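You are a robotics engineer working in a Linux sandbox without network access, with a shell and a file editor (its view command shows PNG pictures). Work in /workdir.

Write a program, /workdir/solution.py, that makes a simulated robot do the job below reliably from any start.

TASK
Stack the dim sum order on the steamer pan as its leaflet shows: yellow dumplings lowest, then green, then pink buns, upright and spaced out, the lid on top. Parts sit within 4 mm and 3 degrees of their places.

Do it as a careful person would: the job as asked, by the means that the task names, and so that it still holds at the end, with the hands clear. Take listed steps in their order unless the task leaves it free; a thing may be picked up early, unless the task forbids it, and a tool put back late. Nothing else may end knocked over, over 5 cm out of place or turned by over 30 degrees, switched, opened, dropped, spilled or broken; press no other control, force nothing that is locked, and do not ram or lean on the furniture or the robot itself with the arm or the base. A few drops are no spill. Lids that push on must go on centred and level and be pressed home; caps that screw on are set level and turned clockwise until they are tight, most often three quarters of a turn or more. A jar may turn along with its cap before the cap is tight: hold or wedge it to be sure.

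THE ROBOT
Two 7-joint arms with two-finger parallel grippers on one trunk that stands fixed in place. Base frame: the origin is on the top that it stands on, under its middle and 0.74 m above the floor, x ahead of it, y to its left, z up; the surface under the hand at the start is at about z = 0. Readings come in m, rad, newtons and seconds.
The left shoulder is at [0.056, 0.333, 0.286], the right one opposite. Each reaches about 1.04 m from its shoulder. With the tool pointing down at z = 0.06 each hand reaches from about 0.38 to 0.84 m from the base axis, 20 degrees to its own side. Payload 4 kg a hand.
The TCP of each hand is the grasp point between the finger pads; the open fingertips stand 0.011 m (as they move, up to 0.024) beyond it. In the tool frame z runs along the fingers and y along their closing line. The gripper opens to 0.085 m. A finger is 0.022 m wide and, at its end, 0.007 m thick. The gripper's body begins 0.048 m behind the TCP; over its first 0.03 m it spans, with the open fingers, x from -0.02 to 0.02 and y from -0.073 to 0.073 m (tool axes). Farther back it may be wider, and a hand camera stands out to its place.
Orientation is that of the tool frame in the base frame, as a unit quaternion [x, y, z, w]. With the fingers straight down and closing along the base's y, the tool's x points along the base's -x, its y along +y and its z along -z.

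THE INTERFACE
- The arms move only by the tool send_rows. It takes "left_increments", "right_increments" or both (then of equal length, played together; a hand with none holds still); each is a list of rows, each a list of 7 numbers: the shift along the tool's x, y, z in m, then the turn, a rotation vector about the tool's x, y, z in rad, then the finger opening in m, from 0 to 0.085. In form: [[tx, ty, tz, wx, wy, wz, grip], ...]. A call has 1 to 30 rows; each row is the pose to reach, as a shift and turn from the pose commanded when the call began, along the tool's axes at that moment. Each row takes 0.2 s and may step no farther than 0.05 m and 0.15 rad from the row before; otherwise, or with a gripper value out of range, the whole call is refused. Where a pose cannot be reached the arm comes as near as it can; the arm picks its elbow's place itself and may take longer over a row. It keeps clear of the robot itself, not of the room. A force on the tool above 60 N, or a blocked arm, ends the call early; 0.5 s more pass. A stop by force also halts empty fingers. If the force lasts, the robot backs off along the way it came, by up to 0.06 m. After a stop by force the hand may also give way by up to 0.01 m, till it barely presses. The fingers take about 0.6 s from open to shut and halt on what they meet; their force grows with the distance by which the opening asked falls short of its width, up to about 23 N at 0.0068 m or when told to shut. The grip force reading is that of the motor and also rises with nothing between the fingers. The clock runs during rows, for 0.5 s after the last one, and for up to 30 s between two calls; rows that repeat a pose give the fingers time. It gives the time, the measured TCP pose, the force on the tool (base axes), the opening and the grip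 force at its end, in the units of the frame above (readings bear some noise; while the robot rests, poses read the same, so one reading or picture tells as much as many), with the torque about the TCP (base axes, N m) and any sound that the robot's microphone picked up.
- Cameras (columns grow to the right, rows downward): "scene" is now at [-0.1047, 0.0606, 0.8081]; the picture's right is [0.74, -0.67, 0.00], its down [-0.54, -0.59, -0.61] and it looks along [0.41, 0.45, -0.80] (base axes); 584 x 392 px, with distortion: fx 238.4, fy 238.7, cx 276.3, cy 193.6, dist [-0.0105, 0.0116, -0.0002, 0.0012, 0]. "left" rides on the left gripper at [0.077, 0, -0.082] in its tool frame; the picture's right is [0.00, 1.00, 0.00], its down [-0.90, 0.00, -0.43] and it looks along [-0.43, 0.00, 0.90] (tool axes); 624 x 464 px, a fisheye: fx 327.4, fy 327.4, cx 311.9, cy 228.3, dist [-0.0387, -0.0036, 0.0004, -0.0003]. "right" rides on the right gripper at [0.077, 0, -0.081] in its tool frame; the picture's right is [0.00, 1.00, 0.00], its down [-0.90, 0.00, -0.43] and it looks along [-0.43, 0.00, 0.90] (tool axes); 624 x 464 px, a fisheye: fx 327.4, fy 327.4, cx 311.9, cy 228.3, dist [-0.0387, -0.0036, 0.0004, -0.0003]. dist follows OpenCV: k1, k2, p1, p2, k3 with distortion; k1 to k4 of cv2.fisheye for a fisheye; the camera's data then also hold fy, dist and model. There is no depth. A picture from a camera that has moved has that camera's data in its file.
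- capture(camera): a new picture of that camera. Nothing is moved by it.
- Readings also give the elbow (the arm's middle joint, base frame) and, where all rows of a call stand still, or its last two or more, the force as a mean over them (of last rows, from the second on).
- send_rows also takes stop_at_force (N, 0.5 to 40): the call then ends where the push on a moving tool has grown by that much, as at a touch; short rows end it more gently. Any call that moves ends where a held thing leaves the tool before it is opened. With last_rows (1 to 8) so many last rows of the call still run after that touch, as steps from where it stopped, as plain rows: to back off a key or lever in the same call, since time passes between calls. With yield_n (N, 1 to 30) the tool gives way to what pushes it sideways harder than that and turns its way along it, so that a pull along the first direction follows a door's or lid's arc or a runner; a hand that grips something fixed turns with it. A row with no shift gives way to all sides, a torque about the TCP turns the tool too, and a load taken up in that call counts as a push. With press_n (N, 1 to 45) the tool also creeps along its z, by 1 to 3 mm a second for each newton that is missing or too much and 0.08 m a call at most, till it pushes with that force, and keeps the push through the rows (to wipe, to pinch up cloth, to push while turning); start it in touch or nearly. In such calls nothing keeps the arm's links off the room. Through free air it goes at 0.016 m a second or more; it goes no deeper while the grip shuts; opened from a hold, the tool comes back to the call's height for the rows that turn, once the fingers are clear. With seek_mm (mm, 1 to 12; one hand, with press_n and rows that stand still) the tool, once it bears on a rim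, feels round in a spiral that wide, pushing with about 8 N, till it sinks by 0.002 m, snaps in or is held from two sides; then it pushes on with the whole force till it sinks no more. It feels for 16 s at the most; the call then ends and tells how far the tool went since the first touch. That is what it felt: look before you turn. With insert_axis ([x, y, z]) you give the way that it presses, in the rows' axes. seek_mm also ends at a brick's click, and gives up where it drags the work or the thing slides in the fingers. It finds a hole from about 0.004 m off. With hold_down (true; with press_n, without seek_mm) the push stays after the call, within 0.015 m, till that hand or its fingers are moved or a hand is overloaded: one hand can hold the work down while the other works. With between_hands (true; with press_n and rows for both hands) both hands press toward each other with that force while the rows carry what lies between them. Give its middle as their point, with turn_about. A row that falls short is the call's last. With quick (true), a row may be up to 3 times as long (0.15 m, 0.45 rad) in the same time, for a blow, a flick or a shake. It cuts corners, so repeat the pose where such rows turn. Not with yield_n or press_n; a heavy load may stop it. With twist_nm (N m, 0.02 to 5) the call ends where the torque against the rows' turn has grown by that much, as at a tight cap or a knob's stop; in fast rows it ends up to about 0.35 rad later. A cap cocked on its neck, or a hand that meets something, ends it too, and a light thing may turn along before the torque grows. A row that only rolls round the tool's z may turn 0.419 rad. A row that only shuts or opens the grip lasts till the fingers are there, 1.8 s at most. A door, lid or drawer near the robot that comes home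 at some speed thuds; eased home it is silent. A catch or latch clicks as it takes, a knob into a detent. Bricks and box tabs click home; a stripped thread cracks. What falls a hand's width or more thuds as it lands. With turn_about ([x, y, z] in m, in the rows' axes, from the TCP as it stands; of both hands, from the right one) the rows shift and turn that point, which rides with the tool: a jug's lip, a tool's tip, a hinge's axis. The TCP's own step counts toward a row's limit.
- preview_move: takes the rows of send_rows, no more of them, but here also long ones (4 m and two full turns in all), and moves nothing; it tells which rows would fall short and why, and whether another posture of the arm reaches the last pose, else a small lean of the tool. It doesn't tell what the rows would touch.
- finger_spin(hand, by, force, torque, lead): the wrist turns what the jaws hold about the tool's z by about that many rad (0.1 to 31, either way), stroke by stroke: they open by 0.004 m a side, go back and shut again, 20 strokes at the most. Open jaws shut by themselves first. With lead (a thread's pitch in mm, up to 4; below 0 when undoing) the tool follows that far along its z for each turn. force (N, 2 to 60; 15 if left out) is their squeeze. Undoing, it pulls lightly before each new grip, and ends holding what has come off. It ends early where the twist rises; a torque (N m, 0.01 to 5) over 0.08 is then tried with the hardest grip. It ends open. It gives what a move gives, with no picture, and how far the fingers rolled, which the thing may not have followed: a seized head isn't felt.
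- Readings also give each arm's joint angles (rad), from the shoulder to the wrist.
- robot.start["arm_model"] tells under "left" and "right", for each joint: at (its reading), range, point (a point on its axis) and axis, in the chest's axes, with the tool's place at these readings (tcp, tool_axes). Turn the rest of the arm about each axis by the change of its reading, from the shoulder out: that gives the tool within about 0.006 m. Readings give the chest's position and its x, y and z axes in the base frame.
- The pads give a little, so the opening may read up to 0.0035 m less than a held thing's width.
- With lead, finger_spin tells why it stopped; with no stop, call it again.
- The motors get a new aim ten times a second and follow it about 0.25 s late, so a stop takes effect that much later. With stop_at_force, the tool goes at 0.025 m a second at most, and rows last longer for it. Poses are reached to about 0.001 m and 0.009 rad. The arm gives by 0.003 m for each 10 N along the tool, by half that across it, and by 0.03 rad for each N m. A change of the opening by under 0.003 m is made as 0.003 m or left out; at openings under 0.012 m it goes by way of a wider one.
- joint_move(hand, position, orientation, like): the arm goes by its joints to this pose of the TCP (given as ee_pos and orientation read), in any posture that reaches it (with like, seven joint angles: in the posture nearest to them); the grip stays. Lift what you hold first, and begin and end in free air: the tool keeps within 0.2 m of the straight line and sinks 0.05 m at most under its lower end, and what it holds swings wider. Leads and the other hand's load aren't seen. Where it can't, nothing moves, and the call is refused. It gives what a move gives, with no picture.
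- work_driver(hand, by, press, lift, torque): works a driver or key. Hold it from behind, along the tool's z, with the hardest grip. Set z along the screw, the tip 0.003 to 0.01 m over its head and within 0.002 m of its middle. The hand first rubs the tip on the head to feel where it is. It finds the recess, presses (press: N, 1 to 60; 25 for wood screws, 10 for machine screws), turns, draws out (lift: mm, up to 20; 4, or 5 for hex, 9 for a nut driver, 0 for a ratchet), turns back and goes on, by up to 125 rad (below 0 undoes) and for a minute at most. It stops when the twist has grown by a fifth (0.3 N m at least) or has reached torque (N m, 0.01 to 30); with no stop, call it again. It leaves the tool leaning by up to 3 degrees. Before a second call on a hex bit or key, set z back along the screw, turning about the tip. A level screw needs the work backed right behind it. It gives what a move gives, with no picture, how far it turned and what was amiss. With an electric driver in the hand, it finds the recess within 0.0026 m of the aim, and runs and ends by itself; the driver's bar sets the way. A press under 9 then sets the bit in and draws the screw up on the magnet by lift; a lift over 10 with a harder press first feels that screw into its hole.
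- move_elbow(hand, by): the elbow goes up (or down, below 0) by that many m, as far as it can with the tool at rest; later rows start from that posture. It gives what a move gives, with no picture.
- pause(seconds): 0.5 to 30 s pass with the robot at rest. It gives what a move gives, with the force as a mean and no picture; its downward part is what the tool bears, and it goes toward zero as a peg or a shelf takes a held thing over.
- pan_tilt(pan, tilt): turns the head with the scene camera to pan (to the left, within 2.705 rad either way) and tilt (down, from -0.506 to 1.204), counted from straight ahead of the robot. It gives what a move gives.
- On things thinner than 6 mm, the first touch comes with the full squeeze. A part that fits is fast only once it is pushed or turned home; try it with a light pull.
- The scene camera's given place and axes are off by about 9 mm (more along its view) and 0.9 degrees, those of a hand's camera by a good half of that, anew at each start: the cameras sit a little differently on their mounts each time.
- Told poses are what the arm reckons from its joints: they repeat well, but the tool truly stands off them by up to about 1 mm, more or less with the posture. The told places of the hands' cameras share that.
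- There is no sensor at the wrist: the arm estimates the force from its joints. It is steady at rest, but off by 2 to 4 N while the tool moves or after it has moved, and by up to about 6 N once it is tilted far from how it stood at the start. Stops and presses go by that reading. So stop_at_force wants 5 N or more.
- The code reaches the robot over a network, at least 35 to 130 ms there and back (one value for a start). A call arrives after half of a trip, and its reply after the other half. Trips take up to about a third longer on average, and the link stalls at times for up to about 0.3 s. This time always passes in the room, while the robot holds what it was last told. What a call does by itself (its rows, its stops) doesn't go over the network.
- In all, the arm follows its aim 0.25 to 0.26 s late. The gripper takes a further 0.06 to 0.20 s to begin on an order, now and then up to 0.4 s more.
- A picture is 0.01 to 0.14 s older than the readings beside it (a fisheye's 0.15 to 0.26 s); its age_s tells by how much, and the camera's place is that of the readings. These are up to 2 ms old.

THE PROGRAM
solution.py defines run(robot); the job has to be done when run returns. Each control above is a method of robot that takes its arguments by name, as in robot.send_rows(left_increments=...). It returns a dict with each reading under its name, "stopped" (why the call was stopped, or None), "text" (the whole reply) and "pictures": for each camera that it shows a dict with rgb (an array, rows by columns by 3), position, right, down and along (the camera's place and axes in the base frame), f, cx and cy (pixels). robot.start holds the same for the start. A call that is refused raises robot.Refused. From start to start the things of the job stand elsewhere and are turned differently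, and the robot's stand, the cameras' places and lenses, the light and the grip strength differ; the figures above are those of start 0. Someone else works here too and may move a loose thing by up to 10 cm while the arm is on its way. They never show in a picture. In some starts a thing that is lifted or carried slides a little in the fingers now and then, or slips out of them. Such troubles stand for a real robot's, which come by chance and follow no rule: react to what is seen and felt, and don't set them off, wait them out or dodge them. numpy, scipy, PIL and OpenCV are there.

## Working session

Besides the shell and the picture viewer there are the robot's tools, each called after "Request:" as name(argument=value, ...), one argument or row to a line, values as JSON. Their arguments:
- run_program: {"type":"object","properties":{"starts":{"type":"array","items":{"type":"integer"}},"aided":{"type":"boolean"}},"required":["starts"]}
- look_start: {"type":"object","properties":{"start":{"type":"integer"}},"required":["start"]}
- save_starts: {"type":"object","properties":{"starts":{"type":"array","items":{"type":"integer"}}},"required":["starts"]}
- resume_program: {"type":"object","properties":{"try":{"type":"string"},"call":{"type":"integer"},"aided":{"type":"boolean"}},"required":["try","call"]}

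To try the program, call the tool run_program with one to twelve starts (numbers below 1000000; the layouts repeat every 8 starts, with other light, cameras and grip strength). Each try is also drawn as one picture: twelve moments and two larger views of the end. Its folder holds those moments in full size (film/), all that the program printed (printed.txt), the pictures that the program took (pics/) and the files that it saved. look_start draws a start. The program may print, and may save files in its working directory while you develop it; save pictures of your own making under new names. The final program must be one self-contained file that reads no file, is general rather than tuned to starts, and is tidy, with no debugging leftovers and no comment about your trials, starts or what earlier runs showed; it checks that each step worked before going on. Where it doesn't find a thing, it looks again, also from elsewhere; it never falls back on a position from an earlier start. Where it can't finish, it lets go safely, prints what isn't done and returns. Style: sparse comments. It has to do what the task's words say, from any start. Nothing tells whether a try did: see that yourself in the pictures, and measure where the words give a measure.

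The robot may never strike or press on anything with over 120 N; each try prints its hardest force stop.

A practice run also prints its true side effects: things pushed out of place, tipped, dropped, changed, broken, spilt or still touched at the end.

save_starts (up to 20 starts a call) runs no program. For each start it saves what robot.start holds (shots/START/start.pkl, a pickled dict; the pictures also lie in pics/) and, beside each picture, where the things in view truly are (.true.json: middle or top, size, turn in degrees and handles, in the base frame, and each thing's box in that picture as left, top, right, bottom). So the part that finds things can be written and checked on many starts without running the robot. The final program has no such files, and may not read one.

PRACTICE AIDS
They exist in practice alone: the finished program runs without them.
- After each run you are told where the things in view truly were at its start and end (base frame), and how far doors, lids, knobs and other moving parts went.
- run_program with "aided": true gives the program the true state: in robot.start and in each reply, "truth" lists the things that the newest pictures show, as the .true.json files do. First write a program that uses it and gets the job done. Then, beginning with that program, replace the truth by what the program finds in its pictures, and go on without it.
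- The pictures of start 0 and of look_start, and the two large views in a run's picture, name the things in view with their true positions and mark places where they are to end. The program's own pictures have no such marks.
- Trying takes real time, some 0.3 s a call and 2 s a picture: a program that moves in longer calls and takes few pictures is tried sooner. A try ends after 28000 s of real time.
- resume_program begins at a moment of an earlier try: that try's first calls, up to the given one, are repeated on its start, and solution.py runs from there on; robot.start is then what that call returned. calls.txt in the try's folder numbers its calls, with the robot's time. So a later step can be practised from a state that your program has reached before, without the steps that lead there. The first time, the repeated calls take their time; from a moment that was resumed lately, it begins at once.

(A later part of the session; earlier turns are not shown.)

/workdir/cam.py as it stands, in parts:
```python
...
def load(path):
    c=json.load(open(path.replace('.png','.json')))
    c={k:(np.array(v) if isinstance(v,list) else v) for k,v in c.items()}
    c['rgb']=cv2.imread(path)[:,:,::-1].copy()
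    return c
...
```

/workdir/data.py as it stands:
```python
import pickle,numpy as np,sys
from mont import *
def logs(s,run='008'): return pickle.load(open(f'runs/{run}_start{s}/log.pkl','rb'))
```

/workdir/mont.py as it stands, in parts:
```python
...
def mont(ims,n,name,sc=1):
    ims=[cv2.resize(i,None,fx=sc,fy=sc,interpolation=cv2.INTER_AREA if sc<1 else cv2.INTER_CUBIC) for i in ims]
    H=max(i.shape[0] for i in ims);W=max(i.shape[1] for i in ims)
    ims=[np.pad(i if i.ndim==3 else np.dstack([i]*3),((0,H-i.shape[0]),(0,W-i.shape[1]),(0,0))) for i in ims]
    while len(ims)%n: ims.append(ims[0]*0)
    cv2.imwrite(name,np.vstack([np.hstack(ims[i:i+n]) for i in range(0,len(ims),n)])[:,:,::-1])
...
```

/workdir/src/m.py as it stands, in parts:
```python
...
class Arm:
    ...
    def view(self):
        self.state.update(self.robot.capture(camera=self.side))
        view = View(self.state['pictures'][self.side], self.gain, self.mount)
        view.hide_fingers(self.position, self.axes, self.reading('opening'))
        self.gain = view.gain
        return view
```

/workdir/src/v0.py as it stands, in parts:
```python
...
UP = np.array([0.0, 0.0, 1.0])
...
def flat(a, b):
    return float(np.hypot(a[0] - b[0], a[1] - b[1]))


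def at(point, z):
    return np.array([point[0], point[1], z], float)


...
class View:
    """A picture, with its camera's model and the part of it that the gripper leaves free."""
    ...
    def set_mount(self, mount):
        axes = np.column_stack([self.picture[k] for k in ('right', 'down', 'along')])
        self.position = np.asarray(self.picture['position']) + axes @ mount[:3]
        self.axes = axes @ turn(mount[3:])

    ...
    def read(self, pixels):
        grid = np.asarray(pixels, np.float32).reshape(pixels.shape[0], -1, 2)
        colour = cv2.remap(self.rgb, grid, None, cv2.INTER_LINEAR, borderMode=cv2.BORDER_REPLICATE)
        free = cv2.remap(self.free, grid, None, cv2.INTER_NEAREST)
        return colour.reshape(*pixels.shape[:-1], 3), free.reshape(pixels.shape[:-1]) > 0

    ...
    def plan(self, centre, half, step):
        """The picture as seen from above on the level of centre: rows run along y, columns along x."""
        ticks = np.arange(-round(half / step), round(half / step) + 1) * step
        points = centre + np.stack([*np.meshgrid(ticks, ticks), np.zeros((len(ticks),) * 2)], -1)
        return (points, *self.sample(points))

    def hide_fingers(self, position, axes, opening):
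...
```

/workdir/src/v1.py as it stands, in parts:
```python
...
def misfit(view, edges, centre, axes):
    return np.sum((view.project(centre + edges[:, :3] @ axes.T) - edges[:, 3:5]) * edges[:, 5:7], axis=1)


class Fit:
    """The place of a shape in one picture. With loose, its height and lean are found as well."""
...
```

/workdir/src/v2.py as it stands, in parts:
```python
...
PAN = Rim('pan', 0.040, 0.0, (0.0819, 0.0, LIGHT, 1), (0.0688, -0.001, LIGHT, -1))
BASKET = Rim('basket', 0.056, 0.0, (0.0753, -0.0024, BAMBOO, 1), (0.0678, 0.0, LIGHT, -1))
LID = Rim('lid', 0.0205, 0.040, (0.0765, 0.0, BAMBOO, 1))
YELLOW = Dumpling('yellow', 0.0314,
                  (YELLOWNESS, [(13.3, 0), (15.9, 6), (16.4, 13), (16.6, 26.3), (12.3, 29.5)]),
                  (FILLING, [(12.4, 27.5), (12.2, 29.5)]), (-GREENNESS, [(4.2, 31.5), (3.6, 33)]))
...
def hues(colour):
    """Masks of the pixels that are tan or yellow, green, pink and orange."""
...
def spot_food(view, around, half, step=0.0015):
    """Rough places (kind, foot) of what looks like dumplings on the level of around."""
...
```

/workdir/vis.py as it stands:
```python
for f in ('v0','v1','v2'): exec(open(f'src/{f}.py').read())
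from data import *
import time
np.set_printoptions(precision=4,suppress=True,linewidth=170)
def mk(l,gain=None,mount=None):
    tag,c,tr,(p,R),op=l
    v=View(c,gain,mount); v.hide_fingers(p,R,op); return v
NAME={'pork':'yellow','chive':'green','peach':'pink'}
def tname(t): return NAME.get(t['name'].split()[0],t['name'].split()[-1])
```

```bash
cd /workdir; cat >> vis.py <<'E'
def rl(run):
    L=pickle.load(open(f'runs/{run}/log.pkl','rb')); out=[]
    for who,pic,tr,(p,R),op,t,mount,gain in L:
        pic=dict(pic); pic['rgb']=cv2.imdecode(pic.pop('png'),1); out.append(dict(who=who,pic=pic,truth=tr,p=p,R=R,op=op,t=t,mount=mount,gain=gain))
    return out
def vw(l,mount=None):
    v=View(l['pic'],l['gain'],l['mount'] if mount is None else mount); v.hide_fingers(l['p'],l['R'],l['op']); return v
def show(L,idx,n=4,sc=.75,name='v/a.png'): mont([lab(L[i]['pic']['rgb'],'%d %s %.0f'%(i,L[i]['who'],L[i]['t'])) for i in idx],n,name,sc)
E
python3 -c "
exec(open('vis.py').read())
L=rl('011_start8'); print([(i,l['who'][:9],int(l['t'])) for i,l in enumerate(L)][:34])
show(L,[13,14,15,16,17,18,19,20,21,22,23,24])
"; grep -v "elbow\|STOP.*held" runs/011_start10/printed.txt | cut -c1-190 | head -60
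```

```text
[(0, 'look/tune', 13), (1, 'look/tune', 17), (2, 'look/tune', 21), (3, 'look/tune', 27), (4, 'look/sear', 34), (5, 'look/loca', 39), (6, 'pick_part', 41), (7, 'pick_part', 46), (8, 'carry_par', 50), (9, 'look/stac', 63), (10, 'move_dump', 67), (11, 'move_dump', 75), (12, 'move_dump', 82), (13, 'look/look', 92), (14, 'move_dump', 96), (15, 'move_dump', 106), (16, 'move_dump', 112), (17, 'look/look', 124), (18, 'move_dump', 127), (19, 'move_dump', 129), (20, 'move_dump', 131), (21, 'move_dump', 141), (22, 'move_dump', 145), (23, 'look/look', 154), (24, 'move_dump', 157), (25, 'move_dump', 167), (26, 'move_dump', 172), (27, 'look/look', 180), (28, 'look/sear', 183), (29, 'look/sear', 187), (30, 'look/sear', 191), (31, 'look/sear', 194), (32, 'look/sear', 197), (33, 'look/sear', 199)]
  33.6 mount left [2.4, -8.0, 0.2, 9.0, 9.3, -16.3] 11
  42.2 survey dir 78.8 pan [620.0, 422.6, 52.0] 14 pics 5
  47.2 locate basket [444.8, 349.4, 68.0] 79.2 true-est [0.2, 0.6, 0.0] yaw 78.0 tilt 0
  53.6   loose basket ([-0.6, -1.9, -1.8], [0.7, 0.9], np.float64(80.6), 's0.91') true-est [1.8, 1.5, 1.8] yaw 78.0 tilt 0
  53.6 pick ([-0.6, -1.9, -1.8], [0.7, 0.9], np.float64(1.4)) op 6.7 true-est [1.2, -0.4, 0.0] yaw 78.0 tilt 0
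  58.4   loose basket ([-0.5, -1.8, -1.9], [0.8, 1.0], np.float64(80.2), 's0.92') true-est [1.5, 1.8, 1.4] yaw 78.0 tilt 0
  64.8 touch False [0.7, -0.8, 3.4] [-2.2, -1.5, 2.9]
  69.9   loose basket ([1.5, -1.1, -0.8], [-0.4, 0.2], np.float64(78.3), 's0.99') true-est [-0.0, -0.1, 0.8] yaw 77.0 tilt 0
  98.6 yellow set from [729.0, 648.0, 16.0] tilt 0.30 sq 0.002 
 122.2    holds True true-est [1.5, -0.7, -1.1] yaw -132.0 tilt 1 op -1.4
 132.5 yellow set from [678.0, 732.0, 16.0] tilt 0.30 sq 0.002 
 153.8    holds True true-est [0.5, 0.2, -1.2] yaw 174.0 tilt 5 op -2.2
 162.5 yellow set from [618.0, 746.0, 16.0] tilt 0.10 sq 0.002 
 167.2 yellow moved from [485.0, 695.0, 16.0] tilt 0.05 sq 0.002 
 192.7 yellow set from [482.0, 701.0, 16.0] tilt 0.05 sq 0.002 
 194.2 filled yellow [0.9, 0.6, 1.5, 2.2] ['true-est [1.0, -0.7, -0.0] yaw -132.0 tilt 0', 'true-est [0.4, -0.1, -0.0] yaw -149.0 tilt 0', 'true-est [-1.2, -1.7, -0.0] yaw 27.0 tilt 0', 'tru
 196.8 locate basket [580.3, 152.2, 68.0] 79.2 true-est [0.7, -0.2, 0.0] yaw 78.0 tilt 0
 203.2   loose basket ([1.0, -0.2, 0.5], [0.8, 0.8], np.float64(79.5), 's0.82') true-est [-0.3, 0.1, -0.5] yaw 78.0 tilt 0
 203.2 pick ([1.0, -0.2, 0.5], [0.8, 0.8], np.float64(0.4)) op 6.7 true-est [0.7, -0.2, 0.0] yaw 78.0 tilt 0
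 207.2   loose basket ([1.1, -1.0, -1.7], [-0.4, 1.2], np.float64(80.3), 's0.85') true-est [-0.5, 1.3, 2.0] yaw 78.0 tilt 0
 213.9 touch False [0.4, 0.4, 0.8] [0.0, -0.5, 0.6]
 218.8   loose basket ([-0.2, 1.8, -0.7], [-0.2, 0.5], np.float64(77.2), 's1.00') true-est [0.1, -0.1, 0.7] yaw 76.0 tilt 0
 230.7    holds True true-est [0.3, -0.9, 0.1] yaw 77.0 tilt 1 op -1.4
 244.7 green set from [740.0, 723.0, 16.0] tilt 0.40 sq 0.002 
 270.2    holds True true-est [1.2, 0.0, -0.2] yaw -53.0 tilt 1 op -1.4
 276.7 green set from [604.0, 678.0, 16.0] tilt 0.15 sq 0.002 
 294.1    holds True true-est [-0.3, 0.7, -0.1] yaw 178.0 tilt 1 op -2.2
 311.1 green set from [497.0, 771.0, 16.0] tilt 0.01 sq 0.002 
 312.6 filled green [0.5, 0.4, 1.8] ['true-est [-0.4, 1.3, 0.5] yaw -151.0 tilt 0', 'true-est [-0.1, -0.6, 0.5] yaw -53.0 tilt 0', 'true-est [1.4, -1.8, 0.5] yaw 79.0 tilt 0']
 315.9 locate basket [408.0, 178.5, 68.0] 79.2 true-est [1.0, 0.5, 0.0] yaw 78.0 tilt 0
 323.3   loose basket ([-1.5, -1.4, -2.1], [0.6, 1.7], np.float64(79.5), 's0.92') true-est [0.5, 1.9, 2.1] yaw 77.0 tilt 0
 323.3 pick ([-1.5, -1.4, -2.1], [0.6, 1.7], np.float64(0.3)) op 5.7 true-est [-1.0, 0.5, 0.0] yaw 77.0 tilt 0
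 327.4 SOUND heard: thud
 328.8   loose basket None None
 336.4 locate basket [489.5, 273.8, 68.0] 77.2 true-est [-0.5, 0.2, 0.0] yaw 76.0 tilt 0
 344.0   loose basket ([0.9, -1.0, -1.5], [-0.9, 0.6], np.float64(76.5), 's0.85') true-est [-1.3, 0.2, 1.5] yaw 75.0 tilt 0
 344.0 pick ([0.9, -1.0, -1.5], [-0.9, 0.6], np.float64(-0.7)) op 6.3 true-est [-0.5, -0.8, 0.0] yaw 75.0 tilt 0
 350.1   loose basket ([1.3, -0.7, -1.7], [-0.2, 0.5], np.float64(76.6), 's0.80') true-est [-2.0, 0.7, 1.6] yaw 77.0 tilt 1
 357.8 touch True [-0.9, -0.2, 3.4] [-0.2, -0.3, 0.1]
 362.6   loose basket ([-1.7, -1.3, 0.0], [0.2, 0.3], np.float64(80.4), 's0.99') true-est [0.4, 0.1, -0.0] yaw 79.0 tilt 0
 390.5 pink set from [662.0, 664.0, 16.0] tilt 0.25 sq 0.002 
 423.7 pink set from [557.0, 758.0, 16.0] tilt 0.25 sq 0.002 
 449.6    holds True true-est [0.7, -0.2, 0.5] yaw -30.0 tilt 1 op -1.2
 456.2 pink set from [545.0, 688.0, 16.0] tilt 0.19 sq 0.002 
 458.6 filled pink [0.9, 1.1, 1.3] ['true-est [1.0, 1.6, 0.5] yaw -29.0 tilt 0', 'true-est [-1.7, -0.3, 0.5] yaw 37.0 tilt 0', 'true-est [1.8, 0.4, 0.5] yaw 63.0 tilt 0']
 462.3 locate lid [485.0, 550.1, 32.5] 79.1 true-est [0.0, 0.9, 0.0] yaw 78.0 tilt 0
 469.9   loose lid ([0.7, -0.5, -1.0], [0.1, 0.1], np.float64(80.1), 's1.00') true-est [0.3, 1.3, 1.0] yaw 79.0 tilt 0
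 469.9 pick ([0.7, -0.5, -1.0], [0.1, 0.1], np.float64(1.0)) op 9.7 true-est [1.0, 0.9, 0.0] yaw 79.0 tilt 0
 477.1   loose lid ([0.4, -0.3, -1.1], [0.1, 0.3], np.float64(80.1), 's0.98') true-est [0.2, 1.8, 1.1] yaw 79.0 tilt 0
 486.8 touch True [-0.1, 0.5, 2.7] [-0.2, -0.5, 0.8]
 491.0   loose lid ([-0.1, 0.2, -1.2], [0.1, -0.1], np.float64(78.4), 's1.00') true-est [0.7, 0.4, 1.2] yaw 77.0 tilt 0
The order is stacked.
```

View /workdir/v/a.png

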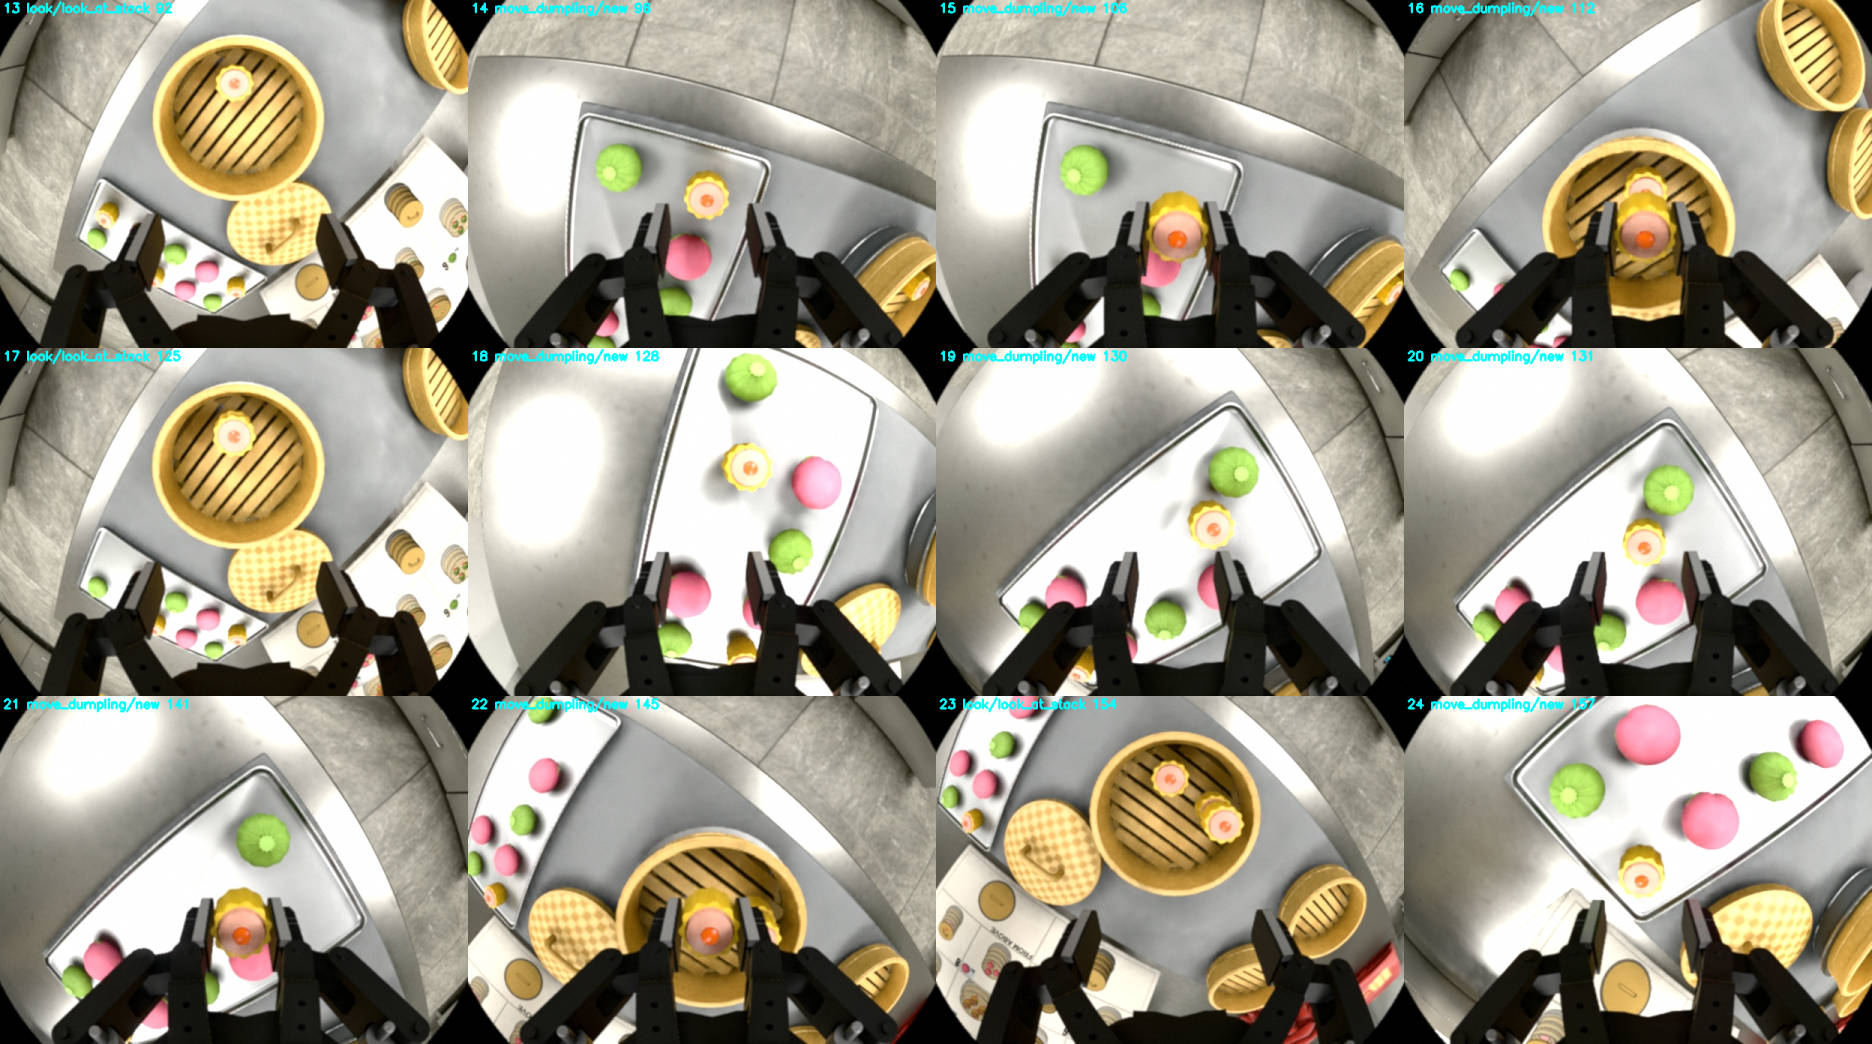

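```bash
cd /workdir; cat > t11.py <<'E'
exec(open('vis.py').read())
L=rl('011_start8')
ims=[]
for i in (13,23,27):
    v=vw(L[i]); c=np.array([.561,.501,.057])
    print([(k.name,np.round(g,3).tolist()) for k,g in spot_food(v,c,.07)])
    for t in L[i]['truth']:
        if tname(t)=='yellow' and .06<t['centre'][2]<.08:
            f=Fit(v,YELLOW,at(t['centre'],.057),(.005,.003,.0015)); print(i,t['centre'],f.centre,f.support,f.marks,f.visible,[(f.edges[:,7]==k).sum() for k in range(3)])
            P,col,fr=v.plan(at(t['centre'],.087),.03,.0003); print('  dot',col[100,100].round(),'fill',col[100,128].round(),'rim',col[100,148].round(),'gain',v.gain)
            ims+=[col.astype(np.uint8),(hues(col)['orange']*255).astype(np.uint8)]
mont(ims,8,'v/a.png')
# best mount from all look pictures with the truth
for run in ('011_start8','011_start10','011_start33'):
    L=rl(run); fits=[]
    for l in L:
        if not l['who'].startswith('look'): continue
        v=vw(l,L[-1]['mount'])
        for t in l['truth']:
            sh={'basket':BASKET,'pan':PAN,'lid':LID}.get(tname(t))
            if sh and flat(t['centre'],v.position)<.25:
                c=np.array(t['centre'])+UP*{BASKET:.028,PAN:.02,LID:-.0095}[sh]; f=Fit(v,sh,c)
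                if f.support>.8 and f.visible>.7 and flat(f.centre,c)<.006: fits.append((f,c))
    def res(x):
        o=[]
        for f,c in fits: f.view.set_mount(x); o.append(misfit(f.view,f.edges,c,np.eye(3)))
        return np.concatenate(o)
    r=least_squares(res,L[-1]['mount'],loss='cauchy',x_scale=.001); print(run,len(fits),r.x*1e3,L[-1]['mount']*1e3,np.median(np.abs(r.fun)))
E
python3 t11.py
```

```text
[]
13 [0.582, 0.473, 0.071] [0.5824 0.4733 0.057 ] 0.6724137931034483 0.8970588235294118 1.0 [np.int64(17), np.int64(48), np.int64(13)]
  dot [239. 170. 128.] fill [243. 243. 235.] rim [243. 240. 124.] gain [0.9547 0.9778 1.0749]
[('yellow', [0.578, 0.458, 0.057]), ('yellow', [0.588, 0.522, 0.057])]
23 [0.583, 0.472, 0.071] [0.5837 0.4725 0.057 ] 0.4224137931034483 0.36764705882352944 1.0 [np.int64(24), np.int64(22), np.int64(3)]
  dot [231. 180. 128.] fill [213. 177.  56.] rim [217. 179.  77.] gain [0.9547 0.9778 1.0749]
23 [0.589, 0.522, 0.071] [0.5883 0.5223 0.057 ] 0.7241379310344828 0.8676470588235294 1.0 [np.int64(25), np.int64(48), np.int64(11)]
  dot [241. 139.  94.] fill [243. 205. 197.] rim [218. 180.  72.] gain [0.9547 0.9778 1.0749]
[('yellow', [0.533, 0.48, 0.057]), ('yellow', [0.588, 0.524, 0.057]), ('yellow', [0.578, 0.459, 0.057])]
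27 [0.583, 0.472, 0.071] [0.5831 0.474  0.057 ] 0.4396551724137931 0.36764705882352944 1.0 [np.int64(26), np.int64(20), np.int64(5)]
  dot [234. 178. 142.] fill [235. 200.  80.] rim [194. 161.  60.] gain [0.9547 0.9778 1.0749]
27 [0.589, 0.522, 0.071] [0.5873 0.5237 0.057 ] 0.6810344827586207 0.8529411764705882 1.0 [np.int64(21), np.int64(47), np.int64(11)]
  dot [243. 176. 150.] fill [243. 214. 209.] rim [204. 172.  72.] gain [0.9547 0.9778 1.0749]
27 [0.534, 0.48, 0.071] [0.5332 0.4814 0.057 ] 0.6896551724137931 0.8676470588235294 1.0 [np.int64(21), np.int64(48), np.int64(11)]
  dot [243. 144.  99.] fill [243. 211. 201.] rim [205. 166.  55.] gain [0.9547 0.9778 1.0749]
011_start8 31 [ -1.6771  -2.7087 -11.869  -11.2206  -8.4652   1.8079] [ -3.0553  -2.8499 -12.2723 -10.8581  -3.2074  -9.1253] 0.516180218050375
011_start10 34 [ 2.7532 -7.3419 -0.3102 11.781   4.244   3.8923] [  2.4291  -8.0038   0.2413   9.0041   9.3327 -16.3398] 0.635759521299865
011_start33 41 [ -5.1665  -1.9866  -3.6035  -3.7827   5.0523 -11.3674] [-5.131  -2.1966 -3.2617 -4.0557  1.7498 -3.7736] 0.6349414272246667
```

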